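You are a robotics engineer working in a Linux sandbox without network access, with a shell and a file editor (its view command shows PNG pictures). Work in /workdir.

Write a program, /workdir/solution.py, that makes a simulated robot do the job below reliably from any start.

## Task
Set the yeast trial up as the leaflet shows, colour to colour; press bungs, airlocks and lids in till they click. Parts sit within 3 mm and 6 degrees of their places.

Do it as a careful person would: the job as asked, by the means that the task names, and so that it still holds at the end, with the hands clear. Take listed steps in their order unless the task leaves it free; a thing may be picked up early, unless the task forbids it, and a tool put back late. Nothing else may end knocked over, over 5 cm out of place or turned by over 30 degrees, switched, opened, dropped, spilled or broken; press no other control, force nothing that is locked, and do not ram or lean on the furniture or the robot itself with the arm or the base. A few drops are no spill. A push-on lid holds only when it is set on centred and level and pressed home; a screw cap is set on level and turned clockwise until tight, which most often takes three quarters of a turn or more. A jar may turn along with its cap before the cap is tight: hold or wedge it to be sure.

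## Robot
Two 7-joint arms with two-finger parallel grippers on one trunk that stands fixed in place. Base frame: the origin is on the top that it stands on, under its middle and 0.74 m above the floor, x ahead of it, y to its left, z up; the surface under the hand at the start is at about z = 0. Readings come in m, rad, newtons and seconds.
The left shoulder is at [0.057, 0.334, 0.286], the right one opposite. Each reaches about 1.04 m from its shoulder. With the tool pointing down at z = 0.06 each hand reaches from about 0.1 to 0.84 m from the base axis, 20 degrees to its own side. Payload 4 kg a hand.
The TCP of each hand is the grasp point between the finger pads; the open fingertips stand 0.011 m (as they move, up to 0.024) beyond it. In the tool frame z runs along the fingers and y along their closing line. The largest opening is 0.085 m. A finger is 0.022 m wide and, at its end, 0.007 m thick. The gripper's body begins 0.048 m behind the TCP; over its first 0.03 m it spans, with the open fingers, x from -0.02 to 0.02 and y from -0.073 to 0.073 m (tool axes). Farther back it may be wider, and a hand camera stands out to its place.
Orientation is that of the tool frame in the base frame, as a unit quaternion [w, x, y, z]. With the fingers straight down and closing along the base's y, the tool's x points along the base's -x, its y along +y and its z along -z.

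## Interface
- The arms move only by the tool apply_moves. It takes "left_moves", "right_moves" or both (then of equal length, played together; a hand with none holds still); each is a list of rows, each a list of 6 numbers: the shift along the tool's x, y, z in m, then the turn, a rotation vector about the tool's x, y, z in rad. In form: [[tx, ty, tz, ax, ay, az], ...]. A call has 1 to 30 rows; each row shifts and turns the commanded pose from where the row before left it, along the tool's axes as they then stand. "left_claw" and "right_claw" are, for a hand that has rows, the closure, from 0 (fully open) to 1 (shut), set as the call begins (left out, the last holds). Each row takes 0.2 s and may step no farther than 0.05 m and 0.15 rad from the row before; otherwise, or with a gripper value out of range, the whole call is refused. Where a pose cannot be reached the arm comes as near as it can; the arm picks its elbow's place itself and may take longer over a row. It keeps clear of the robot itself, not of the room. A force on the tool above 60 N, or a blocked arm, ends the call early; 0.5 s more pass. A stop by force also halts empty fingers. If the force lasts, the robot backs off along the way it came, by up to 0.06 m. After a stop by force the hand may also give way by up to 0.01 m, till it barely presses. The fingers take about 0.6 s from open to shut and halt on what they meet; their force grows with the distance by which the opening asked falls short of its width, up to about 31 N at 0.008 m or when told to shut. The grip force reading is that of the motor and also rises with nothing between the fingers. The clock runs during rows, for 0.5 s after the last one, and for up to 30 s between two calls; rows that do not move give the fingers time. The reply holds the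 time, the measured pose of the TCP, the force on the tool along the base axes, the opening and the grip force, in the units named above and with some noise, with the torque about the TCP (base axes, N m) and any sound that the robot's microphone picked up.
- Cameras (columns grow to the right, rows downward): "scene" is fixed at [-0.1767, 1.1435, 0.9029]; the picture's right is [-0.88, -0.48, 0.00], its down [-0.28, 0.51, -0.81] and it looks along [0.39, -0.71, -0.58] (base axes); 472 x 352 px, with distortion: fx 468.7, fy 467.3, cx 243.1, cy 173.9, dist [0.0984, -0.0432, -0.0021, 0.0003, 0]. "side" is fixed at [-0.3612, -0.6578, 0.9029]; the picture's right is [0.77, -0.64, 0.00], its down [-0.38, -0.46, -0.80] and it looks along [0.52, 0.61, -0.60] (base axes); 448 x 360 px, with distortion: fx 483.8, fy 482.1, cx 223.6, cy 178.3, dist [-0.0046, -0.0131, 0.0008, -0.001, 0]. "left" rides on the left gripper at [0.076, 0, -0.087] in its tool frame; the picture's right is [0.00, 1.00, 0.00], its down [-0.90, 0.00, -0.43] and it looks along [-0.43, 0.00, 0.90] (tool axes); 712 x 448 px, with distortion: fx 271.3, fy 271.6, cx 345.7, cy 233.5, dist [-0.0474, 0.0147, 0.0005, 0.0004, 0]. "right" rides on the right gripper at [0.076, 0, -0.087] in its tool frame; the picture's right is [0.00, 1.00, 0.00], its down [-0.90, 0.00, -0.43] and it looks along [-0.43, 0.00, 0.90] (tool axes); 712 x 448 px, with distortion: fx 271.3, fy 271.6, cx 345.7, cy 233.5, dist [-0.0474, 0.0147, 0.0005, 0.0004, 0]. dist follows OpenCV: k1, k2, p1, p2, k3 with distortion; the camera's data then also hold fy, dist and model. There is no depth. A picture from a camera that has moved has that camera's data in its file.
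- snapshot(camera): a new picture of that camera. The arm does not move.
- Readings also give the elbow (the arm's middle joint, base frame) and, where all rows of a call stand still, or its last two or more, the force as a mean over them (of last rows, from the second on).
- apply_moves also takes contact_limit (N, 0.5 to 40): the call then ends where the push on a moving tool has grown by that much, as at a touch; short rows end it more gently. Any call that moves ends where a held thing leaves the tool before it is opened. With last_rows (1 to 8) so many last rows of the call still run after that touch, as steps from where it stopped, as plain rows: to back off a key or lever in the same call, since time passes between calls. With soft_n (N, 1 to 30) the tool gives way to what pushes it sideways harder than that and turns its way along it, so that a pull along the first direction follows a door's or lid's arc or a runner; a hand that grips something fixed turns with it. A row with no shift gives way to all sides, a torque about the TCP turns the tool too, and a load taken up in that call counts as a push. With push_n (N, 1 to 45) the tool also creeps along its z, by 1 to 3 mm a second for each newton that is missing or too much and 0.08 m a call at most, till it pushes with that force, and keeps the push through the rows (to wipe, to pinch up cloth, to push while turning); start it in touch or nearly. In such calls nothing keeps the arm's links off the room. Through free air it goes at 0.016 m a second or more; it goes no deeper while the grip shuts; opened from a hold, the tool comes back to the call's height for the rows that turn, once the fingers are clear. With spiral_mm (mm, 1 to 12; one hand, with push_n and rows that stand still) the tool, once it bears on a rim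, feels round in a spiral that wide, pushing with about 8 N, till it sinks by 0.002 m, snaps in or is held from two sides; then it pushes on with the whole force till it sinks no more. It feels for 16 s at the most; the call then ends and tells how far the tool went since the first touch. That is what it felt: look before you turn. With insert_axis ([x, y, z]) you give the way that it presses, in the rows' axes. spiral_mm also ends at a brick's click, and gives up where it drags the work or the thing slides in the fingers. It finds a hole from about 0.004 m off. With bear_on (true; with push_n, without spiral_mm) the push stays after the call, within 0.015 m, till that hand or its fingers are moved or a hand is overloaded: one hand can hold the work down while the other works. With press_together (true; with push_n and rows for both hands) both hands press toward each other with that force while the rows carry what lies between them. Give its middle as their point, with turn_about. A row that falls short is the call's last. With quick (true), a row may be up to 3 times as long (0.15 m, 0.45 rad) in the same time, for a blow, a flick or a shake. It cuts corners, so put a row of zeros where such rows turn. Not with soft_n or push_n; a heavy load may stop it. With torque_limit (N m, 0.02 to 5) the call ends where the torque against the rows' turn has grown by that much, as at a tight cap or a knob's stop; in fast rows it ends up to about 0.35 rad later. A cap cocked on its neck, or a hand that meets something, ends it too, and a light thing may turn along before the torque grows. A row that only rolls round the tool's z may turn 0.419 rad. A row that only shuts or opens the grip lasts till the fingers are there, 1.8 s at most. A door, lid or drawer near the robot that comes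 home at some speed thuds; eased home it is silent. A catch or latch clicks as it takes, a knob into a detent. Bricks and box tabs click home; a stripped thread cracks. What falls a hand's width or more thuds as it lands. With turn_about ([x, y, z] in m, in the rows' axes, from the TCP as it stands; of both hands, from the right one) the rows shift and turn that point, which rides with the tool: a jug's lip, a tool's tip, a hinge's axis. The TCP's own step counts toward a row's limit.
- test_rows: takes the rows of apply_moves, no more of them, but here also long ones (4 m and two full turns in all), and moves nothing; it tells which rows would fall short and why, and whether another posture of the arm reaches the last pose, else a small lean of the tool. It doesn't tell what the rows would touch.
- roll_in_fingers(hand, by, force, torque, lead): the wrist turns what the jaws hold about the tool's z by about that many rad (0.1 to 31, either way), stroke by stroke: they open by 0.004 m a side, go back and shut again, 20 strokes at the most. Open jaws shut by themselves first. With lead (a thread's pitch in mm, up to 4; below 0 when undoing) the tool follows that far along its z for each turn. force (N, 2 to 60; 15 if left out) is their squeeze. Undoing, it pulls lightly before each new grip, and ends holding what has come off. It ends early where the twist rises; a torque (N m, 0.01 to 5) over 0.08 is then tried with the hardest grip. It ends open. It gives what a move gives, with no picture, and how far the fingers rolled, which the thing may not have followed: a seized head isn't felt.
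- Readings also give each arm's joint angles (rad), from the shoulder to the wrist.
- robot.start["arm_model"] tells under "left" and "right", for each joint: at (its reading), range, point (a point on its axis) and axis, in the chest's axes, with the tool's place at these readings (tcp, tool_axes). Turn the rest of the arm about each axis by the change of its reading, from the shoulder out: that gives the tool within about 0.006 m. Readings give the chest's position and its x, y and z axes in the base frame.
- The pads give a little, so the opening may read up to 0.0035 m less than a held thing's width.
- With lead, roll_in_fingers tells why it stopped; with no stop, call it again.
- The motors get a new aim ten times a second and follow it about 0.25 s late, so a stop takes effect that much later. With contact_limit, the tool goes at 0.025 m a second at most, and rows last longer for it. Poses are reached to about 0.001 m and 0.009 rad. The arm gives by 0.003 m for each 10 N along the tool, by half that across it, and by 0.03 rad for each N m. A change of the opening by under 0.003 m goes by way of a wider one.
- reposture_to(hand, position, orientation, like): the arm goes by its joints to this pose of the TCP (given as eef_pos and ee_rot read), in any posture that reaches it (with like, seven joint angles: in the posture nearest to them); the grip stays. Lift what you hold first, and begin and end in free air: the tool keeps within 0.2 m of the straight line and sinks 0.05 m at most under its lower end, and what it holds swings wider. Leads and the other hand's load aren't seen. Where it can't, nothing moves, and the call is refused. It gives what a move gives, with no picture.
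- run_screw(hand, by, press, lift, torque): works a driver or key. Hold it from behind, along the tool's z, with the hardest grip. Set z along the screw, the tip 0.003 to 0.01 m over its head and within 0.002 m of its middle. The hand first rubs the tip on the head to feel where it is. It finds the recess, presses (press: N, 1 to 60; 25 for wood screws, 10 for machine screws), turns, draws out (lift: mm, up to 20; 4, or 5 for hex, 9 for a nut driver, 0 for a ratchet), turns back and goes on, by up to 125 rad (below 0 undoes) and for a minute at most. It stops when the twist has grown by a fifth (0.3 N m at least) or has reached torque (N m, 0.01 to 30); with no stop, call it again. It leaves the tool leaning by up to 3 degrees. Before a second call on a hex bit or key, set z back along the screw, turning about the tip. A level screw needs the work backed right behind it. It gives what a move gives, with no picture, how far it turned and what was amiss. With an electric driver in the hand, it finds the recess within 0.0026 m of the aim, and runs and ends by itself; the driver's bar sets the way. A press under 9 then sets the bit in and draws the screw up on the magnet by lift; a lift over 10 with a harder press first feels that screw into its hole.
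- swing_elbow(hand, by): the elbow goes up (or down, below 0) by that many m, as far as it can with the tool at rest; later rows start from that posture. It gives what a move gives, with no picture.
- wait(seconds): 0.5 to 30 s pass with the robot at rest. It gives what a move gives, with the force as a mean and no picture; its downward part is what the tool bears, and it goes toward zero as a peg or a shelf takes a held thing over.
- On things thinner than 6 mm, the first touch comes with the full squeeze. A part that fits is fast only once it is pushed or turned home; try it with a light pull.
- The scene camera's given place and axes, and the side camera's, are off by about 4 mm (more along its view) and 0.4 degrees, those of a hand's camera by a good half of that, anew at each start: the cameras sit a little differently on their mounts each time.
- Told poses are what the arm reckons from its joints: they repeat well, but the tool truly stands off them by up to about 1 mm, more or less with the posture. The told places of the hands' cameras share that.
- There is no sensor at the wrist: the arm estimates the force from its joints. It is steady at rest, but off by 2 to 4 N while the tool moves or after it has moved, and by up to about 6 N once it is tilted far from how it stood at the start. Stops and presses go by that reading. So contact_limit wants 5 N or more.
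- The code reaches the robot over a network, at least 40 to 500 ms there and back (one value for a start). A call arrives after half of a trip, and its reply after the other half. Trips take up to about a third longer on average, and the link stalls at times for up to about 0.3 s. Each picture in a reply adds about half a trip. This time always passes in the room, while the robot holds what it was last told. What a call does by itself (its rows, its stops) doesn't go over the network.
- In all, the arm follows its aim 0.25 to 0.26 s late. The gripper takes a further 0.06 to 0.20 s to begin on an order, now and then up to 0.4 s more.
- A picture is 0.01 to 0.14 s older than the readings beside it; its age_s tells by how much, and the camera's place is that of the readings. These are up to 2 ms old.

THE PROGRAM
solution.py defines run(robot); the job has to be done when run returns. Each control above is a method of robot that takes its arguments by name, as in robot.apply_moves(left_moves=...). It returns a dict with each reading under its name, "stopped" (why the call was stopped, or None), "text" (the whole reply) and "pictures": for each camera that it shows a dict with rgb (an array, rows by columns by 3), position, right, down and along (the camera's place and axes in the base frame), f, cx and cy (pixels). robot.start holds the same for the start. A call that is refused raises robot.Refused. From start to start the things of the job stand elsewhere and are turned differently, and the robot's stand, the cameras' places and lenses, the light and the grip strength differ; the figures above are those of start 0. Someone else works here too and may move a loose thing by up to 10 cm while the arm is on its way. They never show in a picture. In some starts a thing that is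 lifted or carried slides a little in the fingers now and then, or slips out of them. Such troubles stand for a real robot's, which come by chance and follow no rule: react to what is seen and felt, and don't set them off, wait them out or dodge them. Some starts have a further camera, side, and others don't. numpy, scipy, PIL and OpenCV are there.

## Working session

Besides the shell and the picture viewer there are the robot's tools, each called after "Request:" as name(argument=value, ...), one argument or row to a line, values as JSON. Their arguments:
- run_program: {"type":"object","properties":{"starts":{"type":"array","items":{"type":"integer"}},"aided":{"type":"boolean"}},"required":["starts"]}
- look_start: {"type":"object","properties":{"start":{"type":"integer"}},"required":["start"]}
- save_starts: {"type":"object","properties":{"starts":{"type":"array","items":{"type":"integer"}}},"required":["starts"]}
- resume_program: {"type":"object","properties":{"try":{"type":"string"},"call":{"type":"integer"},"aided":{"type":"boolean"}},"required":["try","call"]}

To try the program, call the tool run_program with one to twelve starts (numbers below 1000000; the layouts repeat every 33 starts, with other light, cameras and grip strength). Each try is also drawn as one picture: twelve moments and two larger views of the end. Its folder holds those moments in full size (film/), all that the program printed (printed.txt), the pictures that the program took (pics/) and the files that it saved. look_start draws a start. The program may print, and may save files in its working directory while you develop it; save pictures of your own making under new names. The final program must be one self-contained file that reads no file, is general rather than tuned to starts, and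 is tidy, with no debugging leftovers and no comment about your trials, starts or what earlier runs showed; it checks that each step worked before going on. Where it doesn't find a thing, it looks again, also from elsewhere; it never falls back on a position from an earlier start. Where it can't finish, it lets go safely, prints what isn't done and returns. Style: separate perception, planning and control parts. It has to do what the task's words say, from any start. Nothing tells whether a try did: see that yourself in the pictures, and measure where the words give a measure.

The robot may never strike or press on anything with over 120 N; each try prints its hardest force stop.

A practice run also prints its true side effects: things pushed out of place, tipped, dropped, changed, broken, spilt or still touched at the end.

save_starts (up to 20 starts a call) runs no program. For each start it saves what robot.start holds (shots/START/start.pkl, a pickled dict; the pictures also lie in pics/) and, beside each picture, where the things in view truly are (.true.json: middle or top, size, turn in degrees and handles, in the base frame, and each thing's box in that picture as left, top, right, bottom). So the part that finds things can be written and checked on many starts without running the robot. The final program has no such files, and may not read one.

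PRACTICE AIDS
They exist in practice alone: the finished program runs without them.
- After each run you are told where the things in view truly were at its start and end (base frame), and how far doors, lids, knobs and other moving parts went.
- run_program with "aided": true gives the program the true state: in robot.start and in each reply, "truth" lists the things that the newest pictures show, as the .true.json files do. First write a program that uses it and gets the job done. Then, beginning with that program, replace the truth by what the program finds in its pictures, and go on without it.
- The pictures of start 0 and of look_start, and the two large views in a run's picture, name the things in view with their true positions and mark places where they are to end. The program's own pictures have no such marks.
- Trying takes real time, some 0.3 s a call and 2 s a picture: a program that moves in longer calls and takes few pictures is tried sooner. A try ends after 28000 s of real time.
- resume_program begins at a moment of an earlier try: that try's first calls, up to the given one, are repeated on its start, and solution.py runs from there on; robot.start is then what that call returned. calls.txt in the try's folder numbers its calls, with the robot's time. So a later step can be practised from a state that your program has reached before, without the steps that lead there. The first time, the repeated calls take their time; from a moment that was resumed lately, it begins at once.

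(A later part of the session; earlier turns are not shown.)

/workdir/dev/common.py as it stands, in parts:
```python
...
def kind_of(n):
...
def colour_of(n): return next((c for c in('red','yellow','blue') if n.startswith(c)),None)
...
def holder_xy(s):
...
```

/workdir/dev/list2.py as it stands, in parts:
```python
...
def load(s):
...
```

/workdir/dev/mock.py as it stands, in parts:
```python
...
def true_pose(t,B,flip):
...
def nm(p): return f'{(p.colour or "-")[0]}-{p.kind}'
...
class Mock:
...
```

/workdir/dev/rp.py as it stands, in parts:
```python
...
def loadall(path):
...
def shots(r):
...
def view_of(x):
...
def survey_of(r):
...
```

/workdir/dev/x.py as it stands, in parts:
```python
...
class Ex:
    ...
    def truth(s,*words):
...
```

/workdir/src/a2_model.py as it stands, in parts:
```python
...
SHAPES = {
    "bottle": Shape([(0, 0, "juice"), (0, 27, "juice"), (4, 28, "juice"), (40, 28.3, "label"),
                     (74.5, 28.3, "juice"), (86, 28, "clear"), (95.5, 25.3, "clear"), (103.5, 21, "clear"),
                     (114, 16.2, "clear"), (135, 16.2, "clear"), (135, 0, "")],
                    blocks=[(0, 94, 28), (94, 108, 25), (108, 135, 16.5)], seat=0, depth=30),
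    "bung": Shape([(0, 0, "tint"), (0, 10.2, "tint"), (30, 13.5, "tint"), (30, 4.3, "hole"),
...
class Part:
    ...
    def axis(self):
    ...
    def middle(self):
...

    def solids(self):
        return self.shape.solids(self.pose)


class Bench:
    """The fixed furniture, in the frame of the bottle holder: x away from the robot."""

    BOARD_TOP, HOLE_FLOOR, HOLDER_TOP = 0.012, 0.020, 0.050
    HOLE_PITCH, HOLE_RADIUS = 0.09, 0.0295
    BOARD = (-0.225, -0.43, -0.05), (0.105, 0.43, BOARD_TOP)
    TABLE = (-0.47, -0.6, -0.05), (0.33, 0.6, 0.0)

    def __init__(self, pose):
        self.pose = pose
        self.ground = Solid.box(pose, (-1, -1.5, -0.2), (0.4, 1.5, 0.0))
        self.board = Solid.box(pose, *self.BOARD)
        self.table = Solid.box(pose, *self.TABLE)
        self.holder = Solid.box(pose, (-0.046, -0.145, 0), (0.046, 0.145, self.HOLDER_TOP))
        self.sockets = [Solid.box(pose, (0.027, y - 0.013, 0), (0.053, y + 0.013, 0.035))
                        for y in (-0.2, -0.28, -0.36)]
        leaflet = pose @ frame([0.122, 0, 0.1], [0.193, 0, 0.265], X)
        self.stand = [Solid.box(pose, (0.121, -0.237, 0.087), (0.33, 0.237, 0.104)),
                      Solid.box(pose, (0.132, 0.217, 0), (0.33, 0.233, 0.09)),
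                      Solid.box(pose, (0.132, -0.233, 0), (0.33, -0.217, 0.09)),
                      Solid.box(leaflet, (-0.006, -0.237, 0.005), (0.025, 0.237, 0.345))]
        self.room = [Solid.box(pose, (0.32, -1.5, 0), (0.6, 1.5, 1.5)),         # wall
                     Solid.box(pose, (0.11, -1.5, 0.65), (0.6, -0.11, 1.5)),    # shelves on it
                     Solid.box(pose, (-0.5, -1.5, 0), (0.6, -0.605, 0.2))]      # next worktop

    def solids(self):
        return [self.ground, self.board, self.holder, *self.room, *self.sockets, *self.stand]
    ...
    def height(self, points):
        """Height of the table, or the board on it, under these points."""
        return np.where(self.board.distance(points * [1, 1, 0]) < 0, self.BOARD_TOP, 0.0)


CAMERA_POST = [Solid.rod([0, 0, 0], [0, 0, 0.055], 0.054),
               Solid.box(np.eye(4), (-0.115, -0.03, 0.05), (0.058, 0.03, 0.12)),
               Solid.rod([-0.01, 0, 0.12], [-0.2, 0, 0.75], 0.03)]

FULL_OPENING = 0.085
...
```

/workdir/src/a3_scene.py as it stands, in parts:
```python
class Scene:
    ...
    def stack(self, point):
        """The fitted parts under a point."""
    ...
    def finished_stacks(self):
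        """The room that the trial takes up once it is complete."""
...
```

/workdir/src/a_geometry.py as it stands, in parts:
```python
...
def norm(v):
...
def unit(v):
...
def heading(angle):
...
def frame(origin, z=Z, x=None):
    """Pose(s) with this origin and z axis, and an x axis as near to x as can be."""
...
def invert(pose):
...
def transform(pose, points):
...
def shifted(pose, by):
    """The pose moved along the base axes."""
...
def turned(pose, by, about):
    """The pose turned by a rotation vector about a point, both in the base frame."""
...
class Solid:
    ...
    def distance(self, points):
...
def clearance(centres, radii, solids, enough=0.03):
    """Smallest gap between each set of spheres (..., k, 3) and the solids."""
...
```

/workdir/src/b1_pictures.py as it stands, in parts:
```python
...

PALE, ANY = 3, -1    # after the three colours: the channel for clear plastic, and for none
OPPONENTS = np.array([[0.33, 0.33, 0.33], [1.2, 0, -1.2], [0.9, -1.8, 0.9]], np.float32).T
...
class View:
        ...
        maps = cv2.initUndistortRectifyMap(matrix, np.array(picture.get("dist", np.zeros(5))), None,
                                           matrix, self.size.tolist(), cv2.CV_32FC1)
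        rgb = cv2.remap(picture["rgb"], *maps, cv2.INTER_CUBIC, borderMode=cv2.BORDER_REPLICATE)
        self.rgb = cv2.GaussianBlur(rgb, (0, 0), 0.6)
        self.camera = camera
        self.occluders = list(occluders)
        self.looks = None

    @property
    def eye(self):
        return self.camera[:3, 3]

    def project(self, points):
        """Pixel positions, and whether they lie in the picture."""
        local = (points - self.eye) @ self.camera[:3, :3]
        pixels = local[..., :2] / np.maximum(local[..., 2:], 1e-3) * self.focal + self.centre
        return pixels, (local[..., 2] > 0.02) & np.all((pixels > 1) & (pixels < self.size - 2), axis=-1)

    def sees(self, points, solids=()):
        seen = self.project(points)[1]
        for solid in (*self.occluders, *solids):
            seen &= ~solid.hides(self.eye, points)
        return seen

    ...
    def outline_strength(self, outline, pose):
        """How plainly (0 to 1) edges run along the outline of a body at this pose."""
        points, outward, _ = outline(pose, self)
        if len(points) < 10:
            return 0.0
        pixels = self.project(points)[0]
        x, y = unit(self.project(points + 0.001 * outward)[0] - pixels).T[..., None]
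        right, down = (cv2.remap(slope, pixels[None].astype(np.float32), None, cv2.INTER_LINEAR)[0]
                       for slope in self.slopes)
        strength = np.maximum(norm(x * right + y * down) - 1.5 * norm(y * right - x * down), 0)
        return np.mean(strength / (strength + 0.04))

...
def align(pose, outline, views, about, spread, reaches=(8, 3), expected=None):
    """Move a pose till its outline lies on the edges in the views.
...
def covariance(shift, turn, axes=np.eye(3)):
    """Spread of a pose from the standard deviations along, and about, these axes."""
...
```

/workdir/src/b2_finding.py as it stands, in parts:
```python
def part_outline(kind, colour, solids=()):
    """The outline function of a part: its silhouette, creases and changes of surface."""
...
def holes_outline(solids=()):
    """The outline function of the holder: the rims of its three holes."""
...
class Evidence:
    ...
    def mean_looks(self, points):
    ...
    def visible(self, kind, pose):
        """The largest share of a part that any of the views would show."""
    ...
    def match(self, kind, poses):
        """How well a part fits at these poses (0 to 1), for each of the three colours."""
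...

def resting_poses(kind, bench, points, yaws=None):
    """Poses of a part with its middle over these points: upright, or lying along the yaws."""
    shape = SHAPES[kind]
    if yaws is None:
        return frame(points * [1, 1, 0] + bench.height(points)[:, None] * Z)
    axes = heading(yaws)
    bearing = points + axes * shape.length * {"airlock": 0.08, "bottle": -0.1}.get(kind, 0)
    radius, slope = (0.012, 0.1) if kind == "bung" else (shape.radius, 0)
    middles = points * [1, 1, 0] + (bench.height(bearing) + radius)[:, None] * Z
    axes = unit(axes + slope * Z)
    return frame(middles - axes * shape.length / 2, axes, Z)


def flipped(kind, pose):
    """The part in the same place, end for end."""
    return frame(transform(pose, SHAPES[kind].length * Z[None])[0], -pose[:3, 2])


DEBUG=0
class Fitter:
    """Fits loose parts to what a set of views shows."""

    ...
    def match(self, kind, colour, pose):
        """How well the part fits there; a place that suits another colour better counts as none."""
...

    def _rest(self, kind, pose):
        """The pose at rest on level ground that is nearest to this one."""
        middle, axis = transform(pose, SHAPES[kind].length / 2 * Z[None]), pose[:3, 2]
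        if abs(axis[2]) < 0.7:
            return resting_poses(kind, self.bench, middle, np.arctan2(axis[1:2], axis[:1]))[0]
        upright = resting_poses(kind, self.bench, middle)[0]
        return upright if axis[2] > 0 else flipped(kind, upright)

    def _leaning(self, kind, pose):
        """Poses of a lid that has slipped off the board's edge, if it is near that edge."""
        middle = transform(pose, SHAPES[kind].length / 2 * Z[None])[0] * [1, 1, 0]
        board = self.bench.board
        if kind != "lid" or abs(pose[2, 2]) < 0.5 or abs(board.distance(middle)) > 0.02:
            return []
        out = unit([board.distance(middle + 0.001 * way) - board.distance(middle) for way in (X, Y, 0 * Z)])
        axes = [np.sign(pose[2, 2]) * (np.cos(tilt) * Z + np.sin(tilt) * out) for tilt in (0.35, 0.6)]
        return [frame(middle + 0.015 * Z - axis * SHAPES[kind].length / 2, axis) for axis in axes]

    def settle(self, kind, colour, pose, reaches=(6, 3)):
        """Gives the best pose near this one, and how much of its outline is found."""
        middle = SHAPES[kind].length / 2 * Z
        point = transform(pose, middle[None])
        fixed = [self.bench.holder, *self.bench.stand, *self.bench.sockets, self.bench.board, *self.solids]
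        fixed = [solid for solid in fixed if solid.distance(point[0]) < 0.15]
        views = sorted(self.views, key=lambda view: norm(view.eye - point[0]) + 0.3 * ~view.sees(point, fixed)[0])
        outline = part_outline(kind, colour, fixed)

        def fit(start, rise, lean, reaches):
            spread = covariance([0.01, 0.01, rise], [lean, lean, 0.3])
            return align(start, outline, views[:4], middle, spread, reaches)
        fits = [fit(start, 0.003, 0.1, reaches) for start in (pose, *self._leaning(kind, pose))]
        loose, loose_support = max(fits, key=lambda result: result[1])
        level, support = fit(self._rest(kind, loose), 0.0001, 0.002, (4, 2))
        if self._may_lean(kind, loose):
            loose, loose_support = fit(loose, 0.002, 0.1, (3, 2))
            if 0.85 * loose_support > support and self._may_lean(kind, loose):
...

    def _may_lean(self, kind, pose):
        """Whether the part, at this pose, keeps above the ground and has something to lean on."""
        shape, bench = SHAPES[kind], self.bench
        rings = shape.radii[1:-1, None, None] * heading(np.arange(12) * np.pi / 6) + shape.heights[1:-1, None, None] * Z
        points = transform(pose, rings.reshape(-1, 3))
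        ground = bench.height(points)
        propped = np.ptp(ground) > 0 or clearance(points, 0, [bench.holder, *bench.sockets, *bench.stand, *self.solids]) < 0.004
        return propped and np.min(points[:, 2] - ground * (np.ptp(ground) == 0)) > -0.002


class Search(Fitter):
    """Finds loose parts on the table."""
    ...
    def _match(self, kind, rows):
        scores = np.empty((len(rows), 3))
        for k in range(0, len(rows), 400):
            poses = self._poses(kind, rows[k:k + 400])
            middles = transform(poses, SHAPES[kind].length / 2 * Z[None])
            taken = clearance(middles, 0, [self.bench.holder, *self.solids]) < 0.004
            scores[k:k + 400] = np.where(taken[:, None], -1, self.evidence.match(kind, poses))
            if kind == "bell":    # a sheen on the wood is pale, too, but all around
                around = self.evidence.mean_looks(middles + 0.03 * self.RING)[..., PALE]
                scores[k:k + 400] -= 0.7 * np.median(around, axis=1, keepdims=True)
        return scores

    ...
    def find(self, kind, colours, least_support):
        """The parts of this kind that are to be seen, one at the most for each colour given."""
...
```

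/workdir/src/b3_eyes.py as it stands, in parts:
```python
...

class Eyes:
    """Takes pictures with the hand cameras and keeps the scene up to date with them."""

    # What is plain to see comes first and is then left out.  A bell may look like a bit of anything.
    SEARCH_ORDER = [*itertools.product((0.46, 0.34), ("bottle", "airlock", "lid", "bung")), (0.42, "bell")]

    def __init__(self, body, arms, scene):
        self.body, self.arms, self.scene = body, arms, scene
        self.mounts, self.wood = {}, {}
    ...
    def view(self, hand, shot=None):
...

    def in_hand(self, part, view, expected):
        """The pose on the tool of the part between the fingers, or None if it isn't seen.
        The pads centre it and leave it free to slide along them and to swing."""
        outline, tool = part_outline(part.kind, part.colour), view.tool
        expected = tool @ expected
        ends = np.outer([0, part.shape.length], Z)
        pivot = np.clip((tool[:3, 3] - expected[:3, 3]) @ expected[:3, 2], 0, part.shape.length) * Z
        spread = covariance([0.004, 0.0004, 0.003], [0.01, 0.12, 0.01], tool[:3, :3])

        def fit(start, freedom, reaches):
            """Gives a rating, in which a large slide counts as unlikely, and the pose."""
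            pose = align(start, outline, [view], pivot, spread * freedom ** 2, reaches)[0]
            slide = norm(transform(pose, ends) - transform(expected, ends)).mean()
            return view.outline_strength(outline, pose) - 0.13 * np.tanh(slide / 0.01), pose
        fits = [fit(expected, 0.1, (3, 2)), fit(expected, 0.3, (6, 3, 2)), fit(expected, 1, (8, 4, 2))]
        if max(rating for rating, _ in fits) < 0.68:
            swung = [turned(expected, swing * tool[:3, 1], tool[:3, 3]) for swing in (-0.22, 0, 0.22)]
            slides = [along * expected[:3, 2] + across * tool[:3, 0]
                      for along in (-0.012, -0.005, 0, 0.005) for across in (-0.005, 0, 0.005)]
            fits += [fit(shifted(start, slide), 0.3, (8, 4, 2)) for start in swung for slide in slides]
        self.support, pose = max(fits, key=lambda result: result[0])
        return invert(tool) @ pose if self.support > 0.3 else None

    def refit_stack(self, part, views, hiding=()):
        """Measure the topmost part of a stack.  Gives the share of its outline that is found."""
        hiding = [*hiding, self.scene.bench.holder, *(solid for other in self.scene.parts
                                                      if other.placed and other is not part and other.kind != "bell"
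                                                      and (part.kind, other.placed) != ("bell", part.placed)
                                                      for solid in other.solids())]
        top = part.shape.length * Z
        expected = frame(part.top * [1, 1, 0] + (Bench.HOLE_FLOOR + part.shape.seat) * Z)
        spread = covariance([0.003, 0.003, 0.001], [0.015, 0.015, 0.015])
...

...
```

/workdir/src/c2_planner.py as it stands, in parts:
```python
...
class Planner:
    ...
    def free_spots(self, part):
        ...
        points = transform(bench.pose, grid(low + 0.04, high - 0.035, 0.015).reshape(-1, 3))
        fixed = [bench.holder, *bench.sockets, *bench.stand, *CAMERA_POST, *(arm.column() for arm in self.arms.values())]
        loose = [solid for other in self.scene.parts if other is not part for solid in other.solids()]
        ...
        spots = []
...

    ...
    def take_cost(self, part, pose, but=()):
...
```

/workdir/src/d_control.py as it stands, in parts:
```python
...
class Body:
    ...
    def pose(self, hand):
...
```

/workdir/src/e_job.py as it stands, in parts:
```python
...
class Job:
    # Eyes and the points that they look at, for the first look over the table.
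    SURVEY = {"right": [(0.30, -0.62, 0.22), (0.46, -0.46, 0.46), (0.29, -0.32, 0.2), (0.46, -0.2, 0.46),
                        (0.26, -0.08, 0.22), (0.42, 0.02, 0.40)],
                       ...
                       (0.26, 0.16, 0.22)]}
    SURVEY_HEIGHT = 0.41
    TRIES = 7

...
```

View /workdir/dev/a.png

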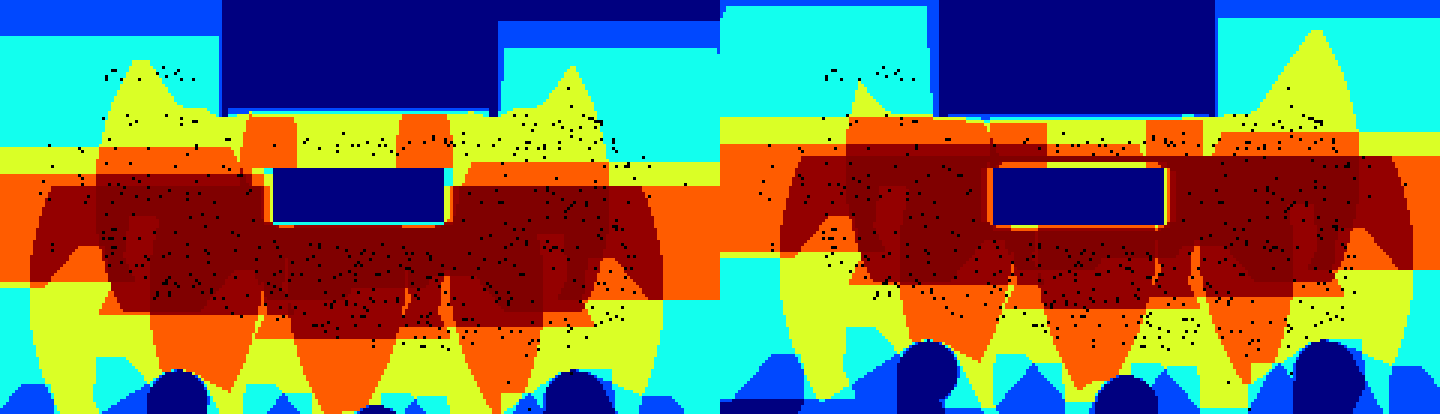

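```bash
cd /workdir/dev; export OPENBLAS_NUM_THREADS=1; python3 - <<'E'
import re
p='/workdir/src/e_job.py'; s=open(p).read()
a=s.index('    SURVEY = {'); b=s.index('    SURVEY_HEIGHT')
s=s[:a]+'''    SURVEY = {"right": [(0.28, -0.55, 0.24), (0.44, -0.46, 0.50), (0.26, -0.28, 0.2), (0.42, -0.2, 0.44),
                        (0.24, -0.05, 0.2), (0.40, 0.04, 0.40)],
              "left": [(0.28, 0.62, 0.26), (0.46, 0.56, 0.53), (0.28, 0.38, 0.22), (0.44, 0.30, 0.48),
                       (0.24, 0.15, 0.2)]}
'''+s[b:]
open(p,'w').write(s)
E
cat > t40.py <<'E'
from rp import *
import rp
R=shots('025_start54'); b=Bench([x for x in R if x['bench'] is not None][-1]['bench'])
for lo,hi in((47,53),(82,87)):
    V=[view_of(x) for x in R if lo<=x['n']<=hi]
    rp.DEBUG=1; S=Search(V,b,[],np.array([.18,-.07,0]),.28); print([v.rec['n'] for v in V]); S.find('lid',['yellow'],.34)
    P=frame(np.array([.116,-.013,0.])); print(S.evidence.match('lid',P[None]),S.evidence.visible('lid',P),S.evidence.mean_looks(P[None,:3,3]+.01*Z))
E
python3 t40.py
```

```text
[49, 51, 53]
lid yellow [ 0.114 -0.015 -0.   ] [-0.  0.  1.] [(np.float64(0.61), np.float64(0.64)), (np.float64(0.47), np.float64(0.71))] [0.   0.68 0.  ]
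[[0. 0. 0.]] 0.03361344537815126 [[0. 0. 0. 0.]]
[83, 85, 87]
lid yellow [ 0.12  -0.013  0.01 ] [-0.5  0.   0.9] [(np.float64(0.74), np.float64(0.85)), (np.float64(0.44), np.float64(0.82))] [0.   0.82 0.  ]
[[0.     0.0615 0.    ]] 0.24369747899159663 [[0. 0. 0. 0.]]
```

```bash
cd /workdir/dev; export OPENBLAS_NUM_THREADS=1; cat > t40.py <<'E'
from rp import *
import rp
R=shots('025_start54'); b=Bench([x for x in R if x['bench'] is not None][-1]['bench'])
for lo,hi in((47,53),(82,87),(120,127)):
    V=[view_of(x) for x in R if lo<=x['n']<=hi]; K=[Part(*p) for p in V[-1].rec['parts']]
    print([(p.kind,p.colour,(p.middle*1000).round()) for p in K if p.middle[0]<.25 and abs(p.middle[1])<.25])
    for c in([.18,-.07,0],[.18,.23,0],[.42,.23,0],[.18,-.37,0]):
        rp.DEBUG=1; S=Search(V,b,K,np.array(c),.28); print(c,[v.rec['n'] for v in V]); S.find('lid',['yellow','blue'],.46)
E
python3 t40.py; grep -n "discover" ../runs/025_start54/log.txt | cut -c1-30 | head -12
```

```text
[('airlock', 'yellow', array([221., -53.,  28.])), ('lid', 'red', array([ 225., -186.,   18.]))]
[0.18, -0.07, 0] [49, 51, 53]
lid yellow [ 0.114 -0.015 -0.   ] [-0.  0.  1.] [(np.float64(0.61), np.float64(0.64)), (np.float64(0.47), np.float64(0.71))] [0.   0.68 0.  ]
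lid blue [ 0.109 -0.207 -0.   ] [-0.  0.  1.] [(np.float64(0.58), np.float64(0.34)), (np.float64(0.4), np.float64(0.36))] [0.   0.   0.36]
lid blue [ 0.113 -0.196  0.01 ] [-0.3  0.   0.9] [(np.float64(0.92), np.float64(0.38)), (np.float64(0.46), np.float64(0.34))] [0.   0.   0.36]
[0.18, 0.23, 0] [49, 51, 53]
lid yellow [ 0.114 -0.015 -0.   ] [-0.  0.  1.] [(np.float64(0.61), np.float64(0.64)), (np.float64(0.47), np.float64(0.71))] [0.   0.68 0.  ]
[0.42, 0.23, 0] [49, 51, 53]
[0.18, -0.37, 0] [49, 51, 53]
lid blue [ 0.112 -0.199  0.007] [-0.3  0.   0.9] [(np.float64(0.91), np.float64(0.38)), (np.float64(0.44), np.float64(0.35))] [0.   0.   0.36]
lid blue [ 0.113 -0.196  0.01 ] [-0.3  0.   0.9] [(np.float64(0.92), np.float64(0.38)), (np.float64(0.46), np.float64(0.35))] [0.   0.   0.36]
[('airlock', 'yellow', array([221., -53.,  28.])), ('lid', 'red', array([ 225., -186.,   18.]))]
[0.18, -0.07, 0] [83, 85, 87]
lid blue [ 0.111 -0.2    0.007] [-0.3 -0.   0.9] [(np.float64(0.74), np.float64(0.82)), (np.float64(0.46), np.float64(0.83))] [0.   0.   0.83]
lid yellow [ 0.12  -0.013  0.01 ] [-0.5  0.   0.9] [(np.float64(0.73), np.float64(0.85)), (np.float64(0.44), np.float64(0.82))] [0.   0.82 0.  ]
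[0.18, 0.23, 0] [83, 85, 87]
lid yellow [ 0.12  -0.013  0.01 ] [-0.5  0.   0.9] [(np.float64(0.74), np.float64(0.85)), (np.float64(0.44), np.float64(0.82))] [0.   0.82 0.  ]
[0.42, 0.23, 0] [83, 85, 87]
[0.18, -0.37, 0] [83, 85, 87]
lid blue [ 0.111 -0.2    0.007] [-0.3 -0.   0.9] [(np.float64(0.74), np.float64(0.82)), (np.float64(0.46), np.float64(0.83))] [0.   0.   0.83]
[('airlock', 'yellow', array([221., -53.,  28.])), ('lid', 'red', array([ 225., -186.,   18.])), ('lid', 'blue', array([ 109., -200.,   13.]))]
[0.18, -0.07, 0] [120, 123, 125, 127]
lid yellow [ 0.115 -0.015 -0.   ] [-0.  0.  1.] [(np.float64(0.59), np.float64(0.65)), (np.float64(0.52), np.float64(0.74))] [0.  0.7 0. ]
[0.18, 0.23, 0] [120, 123, 125, 127]
lid yellow [ 0.115 -0.015 -0.   ] [-0.  0.  1.] [(np.float64(0.59), np.float64(0.65)), (np.float64(0.52), np.float64(0.74))] [0.  0.7 0. ]
[0.42, 0.23, 0] [120, 123, 125, 127]
[0.18, -0.37, 0] [120, 123, 125, 127]
5:  52.0 #29 discover 12 ['y-b
8:  75.0 #37 discover 6 [] MIS
12:  94.0 #46 discover 6 [] MI
14: 112.3 #53 discover 6 ['--b
17: 123.9 #59 discover 5 [] MI
19: 139.0 #67 discover 6 [] MI
22: 152.7 #75 discover 6 [] MI
23: 161.3 #81 discover 6 [] MI
24: 179.4 #87 discover 6 ['b-l
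33: 210.4 #103 discover 3 ['r-
35: 226.0 #111 discover 6 [] M
39: 243.9 #120 discover 6 [] M
```

```bash
cd /workdir/dev; export OPENBLAS_NUM_THREADS=1; cat > t44.py <<'E'
# take costs now / with finished stacks, for all hard parts
from mock import *
for n in map(int,sys.argv[1:]):
    m=Mock(n); B=m.true.bench; j=Job(m); sc=j.scene; sc.bench=B; out=[]
    sc.parts=[Part(kind_of(t['name']),colour_of(t['name']),true_pose(t,B,0)) for t in load(n%33) if kind_of(t['name'])]
    for p in sc.parts:
        if p.kind=='bottle' or not (B.holder.distance(p.middle)<.09 or p.middle[0]<.15 or p.middle[0]>B.pose[0,3]+.08): continue
        earlier=[o for o in sc.parts if STEPS.index(o.kind)<=STEPS.index(p.kind)]
        sc.ghosts=sc.finished_stacks(); later=j.planner.take_cost(p,p.pose,earlier); sc.ghosts=[]
        if later>1.5:
            now=j.planner.take_cost(p,p.pose); r=((p.middle-B.pose[:3,3])*1000).round().astype(int)
            out.append(f"{nm(p)}{r.tolist()} t{np.degrees(np.arccos(p.axis[2])):.0f} a{np.degrees(np.arctan2(p.axis[1],p.axis[0])):.0f} {now:.1f}/{later:.1f}")
    print(n,'; '.join(out),flush=True)
E
(python3 t44.py $(seq 0 16) > o1.txt &  python3 t44.py $(seq 17 32) > o2.txt; wait); cat o1.txt o2.txt
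```

```text
0 y-bung[89, 0, 27] t0 a0 0.1/inf
1 
2 --bell[72, -62, 30] t0 a0 0.1/inf
3 
4 y-bung[96, 87, 27] t0 a0 0.2/inf
5 
6 
7 
8 --bell[72, -22, 30] t0 a0 0.2/inf
9 y-airlock[86, 11, 28] t90 a-106 inf/inf; y-lid[96, -124, 19] t0 a0 0.7/inf
10 
11 r-bung[91, 94, 27] t0 a0 0.1/inf
12 --bell[84, 70, 30] t0 a0 0.1/inf; --bell[78, -51, 30] t0 a0 0.1/inf
13 y-bung[86, -42, 27] t0 a0 0.1/inf
14 r-airlock[99, -125, 28] t90 a-16 0.5/2.4; y-bung[86, -31, 27] t0 a0 0.1/inf
15 --bell[80, 38, 30] t0 a0 0.1/inf
16 
17 
18 
19 y-bung[90, -40, 27] t0 a0 0.1/inf; b-lid[110, 27, 17] t37 a0 0.6/inf
20 
21 r-airlock[95, -81, 28] t90 a68 1.2/inf
22 
23 
24 b-airlock[104, -125, 28] t90 a120 inf/inf
25 
26 
27 --bell[86, 36, 30] t0 a0 0.1/inf; y-airlock[89, -156, 28] t90 a-42 0.8/2.5
28 y-lid[85, -72, 19] t0 a0 0.3/inf
29 
30 y-bung[97, -36, 27] t0 a0 0.2/inf
31 y-airlock[92, -12, 28] t90 a-35 0.5/inf
32 
```

```bash
cd /workdir/dev; export OPENBLAS_NUM_THREADS=1; cat > fin.py <<'E'
# last known true state of the stacks: offsets from the hole (mm) and tilts
from rp import *
for d in sorted(glob.glob(f'/workdir/runs/{sys.argv[1]}*')):
    R=loadall(d+'/shots.pkl'); s=int(d.split('start')[1]); o=holder_xy(s); out=[]
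    for i in range(3):
        h=o+[0,(1-i)*.09]; last={}
        for x in R:
            for t in x['truth'] or []:
                k=kind_of(t['name'])
                if k and norm(h-t['centre'][:2])<.02 and t['centre'][2]<.245 and not (x['load'] and x['load'][0][0]==k): last[k]=t
        out.append(' '.join(f"{k[:2]}{norm(h-last[k]['centre'][:2])*1000:.1f}/{last[k]['centre'][2]*1000:.0f}/{last[k]['tilt']}" for k in STEPS if k in last))
    print(s,' | '.join(out))
E
python3 fin.py 025
```

```text
33 bo2.2/88/0 bu2.2/154/0 ai2.2/193/0 be1.0/204/0 li2.2/234/0 | bo0.0/88/0 bu0.0/154/0 ai0.0/193/0 be1.0/204/0 li0.0/234/0 | bo2.2/88/0 bu2.2/154/0 ai2.2/193/0 be1.4/204/0 li2.2/234/0
35 bo2.0/88/0 bu2.0/154/0 ai2.0/193/0 be3.0/204/0 li2.0/234/0 | bo1.4/88/0 bu1.4/154/0 ai1.4/193/0 be1.4/204/0 li1.4/234/0 | bo1.4/88/0 bu1.4/154/0 ai1.4/193/0 be1.0/204/0 li1.4/234/0
37 bo1.0/88/0 bu1.0/154/0 ai1.0/193/0 be3.6/204/0 | bo0.0/88/0 bu0.0/154/0 ai0.0/193/0 be1.0/204/0 li0.0/234/0 | bo1.4/88/0 bu1.4/154/0 ai1.4/193/0 be3.2/204/0
38 bo1.0/88/0 bu1.0/154/0 ai1.0/193/0 li1.0/234/0 | bo1.4/88/0 bu1.4/154/0 ai1.4/193/0 be1.4/204/0 li1.4/234/0 | bo3.2/88/0 bu2.2/154/0 ai2.2/193/0 be2.2/204/0 li2.2/234/0
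40 bo2.0/88/0 | bo0.0/88/0 | bo2.2/88/0
41 bo1.4/88/0 bu1.4/154/0 ai1.4/193/0 | bo1.0/88/0 bu1.0/154/0 ai1.0/193/0 | bo1.4/88/0 bu1.4/154/0
44 bo1.4/88/0 bu1.4/154/0 ai1.4/193/0 be1.4/204/0 li1.4/234/0 | bo1.0/88/0 bu1.0/154/0 ai1.0/193/0 be1.0/204/0 li1.0/234/0 | bo2.0/88/0 bu2.0/154/0 ai2.0/193/0 be2.2/204/0 li2.0/234/0
46 bo3.0/88/0 bu3.0/154/0 ai3.0/193/0 be2.2/204/0 li3.0/234/0 | bo1.0/88/0 bu1.0/154/0 ai1.0/193/0 be1.4/204/0 li1.0/234/0 | bo2.2/88/0 bu2.2/155/0 ai2.2/194/0 be1.4/205/0 li2.2/235/0
53 bo1.4/88/0 bu1.0/154/0 ai1.0/193/0 be4.0/235/164 | bo0.0/88/0 bu0.0/154/0 ai0.0/193/0 be0.0/204/0 li0.0/234/0 | bo2.2/88/0 bu2.2/154/0 ai2.2/193/0 be2.0/204/0
54 bo2.2/88/0 bu2.2/154/0 | bo1.4/88/0 bu1.4/154/0 ai1.4/193/0 | bo1.4/88/0 bu1.4/154/0
55 bo3.2/88/0 bu3.2/154/0 ai3.2/193/0 li3.2/234/0 | bo1.0/88/0 bu1.0/154/0 ai1.0/193/0 be3.6/204/0 li1.0/234/0 | bo2.2/88/0 bu2.2/154/0 ai2.2/193/0 be1.4/204/0 li2.2/234/0
64 bo4.5/88/0 bu4.5/154/0 ai4.5/193/0 | bo3.2/88/0 bu3.2/154/0 ai3.2/193/0 be2.0/204/0 | bo2.2/88/0 bu2.2/154/0 ai2.2/193/0
```

```bash
cd /workdir/dev; export OPENBLAS_NUM_THREADS=1; cat > fin.py <<'E'
# last known true state of the stacks: bottle offsets from the hole, bell offsets from the airlock (mm)
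from rp import *
for d in sorted(glob.glob(f'/workdir/runs/{sys.argv[1]}*')):
    R=loadall(d+'/shots.pkl'); s=int(d.split('start')[1]); o=holder_xy(s); out=[]
    H=[t for x in R for t in x['truth'] or [] if 'holder' in t['name']]; b=R[-1]['bench']
    for i in range(3):
        h=o+[0,(1-i)*.09]; last={}
        for x in R:
            for t in x['truth'] or []:
                k=kind_of(t['name'])
                if k and norm(h-t['centre'][:2])<.02 and t['centre'][2]<.245 and not (x['load'] and x['load'][0][0]==k): last[k]=np.array(t['centre'][:2])
        f=lambda v:str((v*1000).round().astype(int).tolist()).replace(' ','')
        out.append((f(last['bottle']-h) if 'bottle' in last else '')+(' b'+f(last['bell']-last['airlock']) if 'bell' in last else ''))
    print(s,H and [(t['centre'],t['yaw']) for t in (H[0],H[-1])],'est',((b[:2,3]-o)*1000).round(1),np.degrees(b[1,0]).round(1),' | '.join(out))
E
python3 fin.py 025; grep -h "holder" ../runs/025_start64/log.txt | cut -c1-100; grep -h "insert.*bottle" ../runs/025_start64/log.txt | cut -c1-100
```

```text
33 [([0.4, 0.13, 0.031], -90.0), ([0.4, 0.13, 0.031], -90.0)] est [-0.1  1.3] -0.1 [1,2] b[-1,-1] | [0,0] b[0,-1] | [-1,-2] b[0,1]
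35 [([0.4, -0.17, 0.031], -90.0), ([0.4, -0.17, 0.031], -90.0)] est [-1.5  0.5] -0.2 [0,2] b[0,1] | [-1,1] b[2,0] | [-1,-1] b[0,1]
37 [([0.4, 0.03, 0.031], -90.0), ([0.4, 0.03, 0.031], -90.0)] est [-0.9  0.2] 0.1 [0,1] b[-2,2] | [0,0] b[0,-1] | [-1,-1] b[2,-2]
38 [([0.4, 0.13, 0.031], -90.0), ([0.4, 0.13, 0.031], -90.0)] est [0.  0.7] -0.1 [0,1] | [-1,1] b[2,0] | [-1,-3] b[0,0]
40 [([0.4, 0.18, 0.031], -90.0), ([0.4, 0.18, 0.031], -90.0)] est [-0.5  1.7] -0.2 [0,2] | [0,0] | [1,-2]
41 [([0.4, 0.03, 0.031], -90.0), ([0.4, 0.03, 0.031], -90.0)] est [-1.5  0.3] 0.2 [-1,1] | [0,1] | [-1,-1]
44 [([0.4, -0.07, 0.031], -90.0), ([0.4, -0.07, 0.031], -90.0)] est [-0.1 -0.4] 0.1 [-1,1] b[0,0] | [0,-1] b[0,0] | [0,-2] b[2,1]
46 [([0.4, 0.08, 0.031], -90.0), ([0.4, 0.08, 0.031], -90.0)] est [ 0.5 -0.5] 0.0 [0,3] b[-2,-2] | [0,1] b[1,-2] | [-1,-2] b[0,1]
53 [([0.4, 0.18, 0.031], -90.0), ([0.4, 0.18, 0.031], -90.0)] est [ 0.1 -0.1] 0.2 [-1,1] b[-4,-1] | [0,0] b[0,0] | [-1,-2] b[-1,2]
54 [([0.35, 0.08, 0.031], -90.0), ([0.35, 0.08, 0.031], -90.0)] est [-0.3  0. ] -0.2 [1,2] | [-1,-1] | [1,-1]
55 [([0.4, 0.03, 0.031], -90.0), ([0.4, 0.03, 0.031], -90.0)] est [ 0.7 -0.4] 0.1 [1,3] | [-1,0] b[-2,-2] | [-1,-2] b[2,1]
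64 [([0.4, 0.08, 0.031], -90.0), ([0.398, 0.081, 0.031], -89.0)] est [ 0.5 -0.5] -0.0 [-4,2] | [-3,1] b[1,-1] | [-2,-1]
 142.3 #65   holder s0.26 [397.4, 80.0, 0.9]
 144.0 #67   holder s0.29 [397.6, 80.0, 1.0]
 178.3 #88   holder s0.26 [397.4, 80.5, 1.0]
 180.3 #90   holder s0.28 [397.5, 80.6, 1.4]
 214.7 #113   holder s0.40 [397.3, 79.6, 0.5]
 216.4 #115   holder s0.37 [397.4, 79.3, 0.4]
 153.6 #72   insert y-bottle True off [-0.2, -0.3, -1.6] F [-0.0, 1.0, 2.0]
 191.6 #97   insert r-bottle True off [-0.0, 0.6, -1.2] F [-0.0, 1.0, 2.0]
 227.7 #122   insert b-bottle True off [0.2, -0.5, -1.0] F [1.0, -1.0, 2.0]
```

```bash
cd /workdir/dev; export OPENBLAS_NUM_THREADS=1; rm -f a.png; cat > t45.py <<'E'
from rp import *
res={}
for s in (33,35,37,41,44,55):
    V,R=survey_of(f'025_start{s}'); o=holder_xy(s); P=frame([*o,0]); V=[v for v in V if norm(v.eye-P[:3,3])<.52]
    for pitch in (.09,.091,.092,.093,.094):
        for rad in (.0295,.0305,.0315):
            Bench.HOLE_PITCH,Bench.HOLE_RADIUS=pitch,rad
            ol=holes_outline(); p,su=align(P,ol,V,.05*Z,covariance([.003,.003,1e-5],[1e-5,1e-5,.01]),(4,2,2))
            res.setdefault((pitch,rad),[]).append(np.mean([v.outline_strength(ol,p) for v in V if len(ol(p,v)[0])>60]))
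for k,v in res.items(): print(k,np.round(v,2),np.mean(v).round(3))
R=shots('025_start33'); x=[x for x in R if x['load'] and x['load'][0][0]=='bottle'][2]; v=view_of(x); cv2.imwrite('a.png',cv2.resize(v.rgb[:330,:,::-1],None,fx=2,fy=2,interpolation=cv2.INTER_CUBIC))
E
python3 t45.py
```

```text
(0.09, 0.0295) [0.78 0.78 0.81 0.77 0.78 0.8 ] 0.787
(0.09, 0.0305) [0.67 0.67 0.64 0.66 0.64 0.66] 0.655
(0.09, 0.0315) [0.48 0.52 0.49 0.46 0.49 0.5 ] 0.491
(0.091, 0.0295) [0.82 0.82 0.85 0.82 0.83 0.84] 0.829
(0.091, 0.0305) [0.66 0.68 0.64 0.65 0.66 0.66] 0.658
(0.091, 0.0315) [0.49 0.52 0.51 0.49 0.49 0.52] 0.503
(0.092, 0.0295) [0.83 0.83 0.85 0.82 0.84 0.85] 0.836
(0.092, 0.0305) [0.65 0.66 0.64 0.64 0.66 0.66] 0.651
(0.092, 0.0315) [0.49 0.5  0.51 0.49 0.47 0.52] 0.497
(0.093, 0.0295) [0.81 0.8  0.84 0.8  0.83 0.84] 0.819
(0.093, 0.0305) [0.65 0.65 0.65 0.65 0.64 0.7 ] 0.656
(0.093, 0.0315) [0.47 0.5  0.49 0.49 0.46 0.5 ] 0.484
(0.094, 0.0295) [0.76 0.73 0.8  0.76 0.78 0.8 ] 0.771
(0.094, 0.0305) [0.65 0.61 0.64 0.64 0.62 0.71] 0.644
(0.094, 0.0315) [0.46 0.5  0.49 0.49 0.47 0.5 ] 0.483
```

View /workdir/dev/a.png

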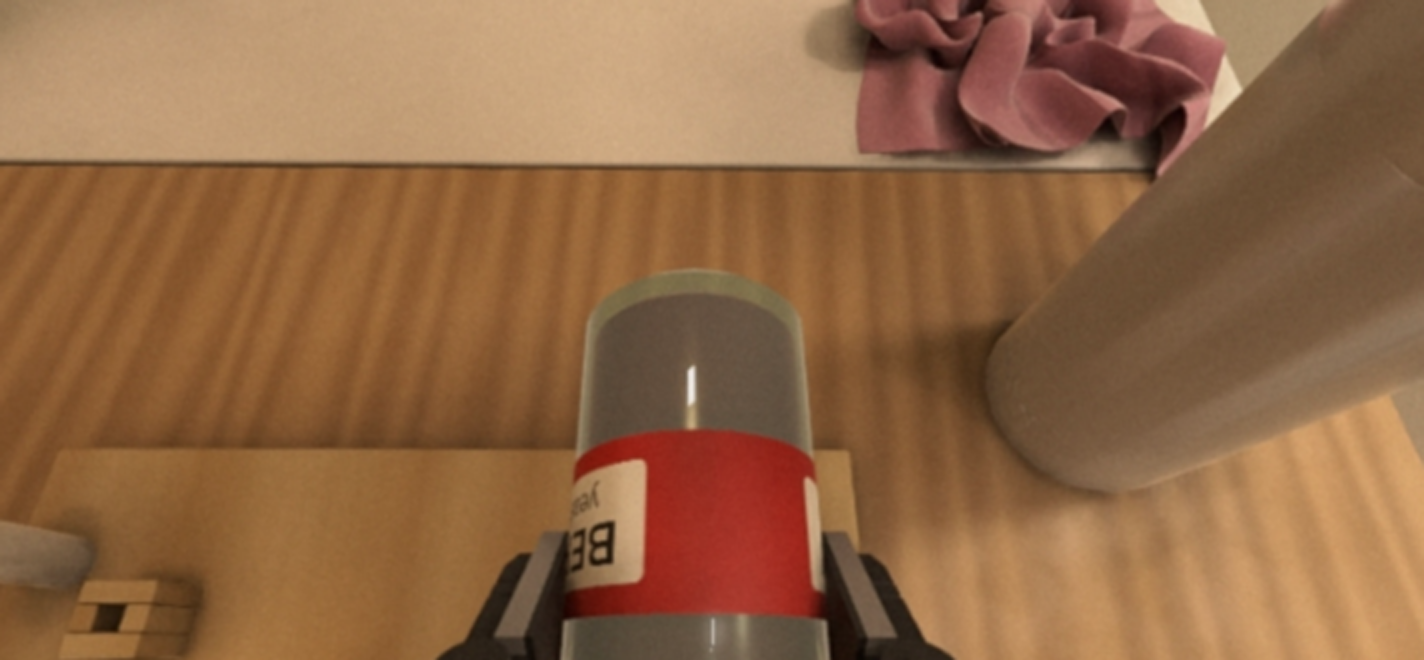

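```bash
cd /workdir; cp -r src /workdir/dev/src_025; cat > dev/ed.py <<'E'
def sub(f,old,new,count=1):
    p='/workdir/src/'+f; s=open(p).read(); assert s.count(old)>=1,(f,old[:60]); assert count==0 or s.count(old)==count,(f,old[:60],s.count(old)); open(p,'w').write(s.replace(old,new))
def between(f,start,end,new):
    p='/workdir/src/'+f; s=open(p).read(); assert s.count(start)==1,(f,start,s.count(start)); a=s.index(start); b=s.index(end,a+1) if end else len(s); open(p,'w').write(s[:a]+new+s[b:])
E
cd dev; python3 - <<'E'
from ed import *
sub('a2_model.py','HOLE_PITCH, HOLE_RADIUS = 0.09, 0.0295','HOLE_PITCH, HOLE_RADIUS = 0.092, 0.0295')
sub('a2_model.py','''    def solids(self):
        return self.shape.solids(self.pose)
''','''    @property
    def leans(self):
        """Whether it neither stands nor lies level."""
        return 0.16 < abs(self.axis[2]) < 0.99

    def solids(self):
        return self.shape.solids(self.pose)
''')
sub('a2_model.py','''        return np.where(self.board.distance(points * [1, 1, 0]) < 0, self.BOARD_TOP, 0.0)
''','''        return np.where(self.board.distance(points * [1, 1, 0]) < 0, self.BOARD_TOP, 0.0)

    def off_board(self, points):
        """How far these points are outside the board's edge, and the way away from it."""
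        gap, ahead, left = (self.board.distance(points * [1, 1, 0] + 1e-4 * way) for way in (0 * Z, X, Y))
        return gap, unit(np.stack([ahead - gap, left - gap, 0 * gap], axis=-1))
''')
between('b2_finding.py','def resting_poses(','def flipped(','''def resting_poses(kind, bench, points, yaws=None):
    """Poses of a part with its middle over these points: upright, or lying along the yaws."""
    shape = SHAPES[kind]
    radius, half = shape.radius, shape.length / 2
    if yaws is None:
        axes, heights = Z, bench.height(points) + half
        if kind == "lid":    # over the board's edge it tips till its rim meets the table
            gap, outward = bench.off_board(points)
            tilts = np.radians(np.linspace(39, 19, 11))
            gaps = Bench.BOARD_TOP / np.tan(tilts) - radius * np.cos(tilts) + half * np.sin(tilts)
            tilt = np.interp(gap, gaps, tilts) * (gap > 0) * (gap < radius)
            axes = np.cos(tilt)[:, None] * Z + np.sin(tilt)[:, None] * outward
            heights = bench.height(points) + half * np.cos(tilt) + radius * np.sin(tilt)
    else:
        bearing = points + heading(yaws) * shape.length * {"airlock": 0.08, "bottle": -0.1}.get(kind, 0)
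        radius, slope = (0.012, 0.1) if kind == "bung" else (radius, 0)
        axes, heights = unit(heading(yaws) + slope * Z), bench.height(bearing) + radius
    return frame(points * [1, 1, 0] + heights[:, None] * Z - half * axes, axes)


''')
between('b2_finding.py','    def _rest(self','    def _may_lean','''    def _rest(self, kind, pose):
        """The pose at rest that is nearest to this one."""
        middle, axis = transform(pose, SHAPES[kind].length / 2 * Z[None]), pose[:3, 2]
        if abs(axis[2]) < 0.6:
            return resting_poses(kind, self.bench, middle, np.arctan2(axis[1:2], axis[:1]))[0]
        upright = resting_poses(kind, self.bench, middle)[0]
        return upright if axis[2] > 0 else flipped(kind, upright)

    def settle(self, kind, colour, pose, reaches=(6, 3)):
        """Gives the best pose near this one, and how much of its outline is found."""
        middle = SHAPES[kind].length / 2 * Z
        point = transform(pose, middle[None])
        fixed = [solid for solid in (self.bench.board, *self.bench.furniture, *self.solids)
                 if solid.distance(point[0]) < 0.15]
        views = sorted(self.views, key=lambda view: norm(view.eye - point[0]) + 0.3 * ~view.sees(point, fixed)[0])
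        outline = part_outline(kind, colour, fixed)

        def fit(start, rise, lean, reaches):
            spread = covariance([0.01, 0.01, rise], [lean, lean, 0.3])
            return align(start, outline, views[:4], middle, spread, reaches)

        def fit_at_rest(start, reaches):
            start = self._rest(kind, start)
            if not Part(kind, colour, start).leans:
                return fit(start, 0.0001, 0.002, reaches)
            return fit(self._rest(kind, fit(start, 0.001, 0.03, reaches)[0]), 0.0003, 0.02, (3, 2))
        loose = fit(pose, 0.003, 0.1, reaches)[0]
        level, support = max(fit_at_rest(loose, (4, 2)), fit_at_rest(pose, reaches), key=lambda result: result[1])
        if self._may_lean(kind, loose):
            loose, loose_support = fit(loose, 0.002, 0.1, (3, 2))
            if 0.85 * loose_support > support and self._may_lean(kind, loose):
                return loose, loose_support
        return level, support

''')
sub('b2_finding.py','clearance(points, 0, [bench.holder, *bench.sockets, *bench.stand, *self.solids])','clearance(points, 0, bench.furniture + self.solids)')
sub('b2_finding.py','clearance(middles, 0, [self.bench.holder, *self.solids]) < 0.004','clearance(middles, 0, self.bench.furniture + self.solids) < 0.004')
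sub('a2_model.py','''    def solids(self):
        return [self.ground, self.board, self.holder, *self.room, *self.sockets, *self.stand]
''','''        self.furniture = [self.holder, *self.sockets, *self.stand]

    def solids(self):
        return [self.ground, self.board, *self.furniture, *self.room]
''')
sub('a2_model.py','''# next worktop

        self.furniture''','''# next worktop
        self.furniture''')
sub('c2_planner.py','fixed = [bench.holder, *bench.sockets, *bench.stand, *CAMERA_POST,','fixed = [*bench.furniture, *CAMERA_POST,')
sub('b1_pictures.py','''        return np.mean(strength / (strength + 0.04))''','''        return np.average(strength / (strength + 0.04), weights=SIDEW + y[:, 0] ** 2)''')
sub('b1_pictures.py','''        """How plainly (0 to 1) edges run along the outline of a body at this pose."""''','''        """How plainly (0 to 1) edges run along the outline of a body at this pose.  Those that
        run down the picture count less, since the fingers have such edges, too."""''')
sub('b1_pictures.py','PALE, ANY = 3, -1 ','SIDEW=0.15\nPALE, ANY = 3, -1 ')
between('b3_eyes.py','    def in_hand(','    def refit_stack(','''    def in_hand(self, part, view, expected):
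        """The pose on the tool of the part between the fingers, and how plainly it shows.
        The pads centre it and leave it free to slide along them; a long part may swing, too."""
        outline, tool = part_outline(part.kind, part.colour), view.tool
        expected, long = tool @ expected, part.shape.length > 0.05
        ends = np.outer([0, part.shape.length], Z)
        pivot = np.clip((tool[:3, 3] - expected[:3, 3]) @ expected[:3, 2], 0, part.shape.length) * Z
        spread = covariance([PX[long], 0.0003, 0.001], [0.003, PS[long], 0.003], tool[:3, :3])

        def fit(start, freedom, reaches):
            """Gives a rating, in which a slide counts as unlikely, and the pose."""
            pose = align(start, outline, [view], pivot, spread * freedom ** 2, reaches)[0]
            slide = norm(transform(pose, ends) - transform(expected, ends)).mean()
            return view.outline_strength(outline, pose) - PEN * np.tanh(slide / PSC), pose
        fits = [fit(expected, 0.3, (3, 2)), fit(expected, 1, (6, 3, 2))]
        if max(rating for rating, _ in fits) < PLIM:
            swings = (-0.2, 0, 0.2) if long else (0,)
            starts = [turned(expected, swing * tool[:3, 1], tool[:3, 3]) for swing in swings]
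            fits += [fit(backed_along, 1, (6, 3, 2)) for start in starts for slide in np.linspace(-0.009, 0.009, 7)
                     for backed_along in [shifted(start, slide * tool[:3, 2])]]
        rating, pose = max(fits, key=lambda result: result[0])
        return invert(tool) @ pose, rating

''')
sub('b3_eyes.py','class Eyes:','PX=(0.0002,0.001); PS=(0.005,0.04); PEN=0.1; PSC=0.006; PLIM=0.75\nclass Eyes:')
E
cat > t46.py <<'E'
# in-hand estimator: replay holds against the truth.  t46.py build | t46.py "param=..." ...
from rp import *
import rp
if sys.argv[1]=='build':
    S=[]
    for d in sorted(glob.glob('/workdir/runs/025*')):
        cur=None
        for x in shots(d.split('/')[-1]):
            if not x['load']: cur=None; continue
            k,c,h=x['load'][0]; mid=transform(x['tool']@h,SHAPES[k].length/2*Z[None])[0]
            if cur is None: cur=[]; S.append((d[-2:],k,c,h,cur))
            T=[t for t in x['truth'] or [] if kind_of(t['name'])==k and (k=='bell' or colour_of(t['name'])==c) and norm(mid-t['centre'])<.035]
            if T and len(cur)<4 and not(d[-2:]=='38' and x['n']>325 and k=='bell' and x['n']<345):
                t=min(T,key=lambda t:norm(mid-t['centre'])); y={a:x[a] for a in('n','pic','tool','occ','mount','wood')}; y['t']=t; cur.append(y)
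    pickle.dump(S,open('holds.pkl','wb')); print(len(S)); sys.exit()
S=[s for s in pickle.load(open('holds.pkl','rb')) if s[1] in os.environ.get('K',s[1])]; E=Eyes(None,None,None); res={}
for run,k,c,h0,seq in S:
    V=[view_of(x) for x in seq]
    for par in sys.argv[1:]:
        exec(par,rp.__dict__); h=h0; r=res.setdefault((par,k),dict(a=[],b=[],bad=[],s=[])); rng=np.random.default_rng(len(r['a']))
        for v in V:
            t=v.rec['t']; loc=transform(invert(v.tool),np.array([t['centre']]))[0]
            def er(p):
                d=transform(p,SHAPES[k].length/2*Z[None])[0]-loc; ax=p[:3,2]; tl=abs(np.degrees(np.arccos(abs((v.tool@p)[2,2])))-min(t['tilt'],180-t['tilt']))
                return [norm(d-ax*(d@ax))*1000,abs(d@ax)*1000,tl]
            p2=E.in_hand(Part(k,c,None),v,shifted(h,Z*rng.choice([-1,1])*rng.uniform(.003,.007)))[0]; r['b'].append(er(p2))
            h,s=E.in_hand(Part(k,c,None),v,h); e=er(h); r['a'].append(e); r['s'].append(s)
            if e[0]>2.5 or e[1]>3 or e[2]>5: r['bad'].append(f"{run}:{v.rec['n']}")
for (par,k),r in sorted(res.items(),key=lambda a:a[0][::-1]):
    f=lambda a,q:np.percentile(a,q,0).round(1).tolist()
    print(k,par,len(r['a']),'still',f(r['a'],50),f(r['a'],100),'slid',f(r['b'],50),f(r['b'],90),'big',np.mean(np.max(np.array(r['b'])[:,:2],1)>2.8).round(2),'s',np.percentile(r['s'],[0,5,50]).round(2),r['bad'][:7])
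E
export OPENBLAS_NUM_THREADS=1; python3 t46.py build; time (K=bell,lid python3 t46.py "PEN=.1" "PEN=.05" > o1.txt & K=bung,airlock,bottle python3 t46.py "PEN=.1" > o2.txt; wait); cat o1.txt o2.txt
```

```text
164Traceback (most recent call last):
  File "/workdir/dev/t46.py", line 26, in <module>
    p2=E.in_hand(Part(k,c,None),v,shifted(h,Z*rng.choice([-1,1])*rng.uniform(.003,.007)))[0]; r['b'].append(er(p2))
       ~~~~~~~~~^^^^^^^^^^^^^^^^^^^^^^^^^^^^^^^^^^^^^^^^^^^^^^^^^^^^^^^^^^^^^^^^^^^^^^^^^
  File "<src>", line 1049, in in_hand
    spread = covariance([PX[long], 0.0003, 0.001], [0.003, PS[long], 0.003], tool[:3, :3])
                         ~~^^^^^^
TypeError: tuple indices must be integers or slices, not numpy.bool
Traceback (most recent call last):
  File "/workdir/dev/t46.py", line 26, in <module>
    p2=E.in_hand(Part(k,c,None),v,shifted(h,Z*rng.choice([-1,1])*rng.uniform(.003,.007)))[0]; r['b'].append(er(p2))
       ~~~~~~~~~^^^^^^^^^^^^^^^^^^^^^^^^^^^^^^^^^^^^^^^^^^^^^^^^^^^^^^^^^^^^^^^^^^^^^^^^^
TypeError: tuple indices must be integers or slices, not numpy.bool

real	0m0.289s
user	0m0.428s
sys	0m0.120s
```

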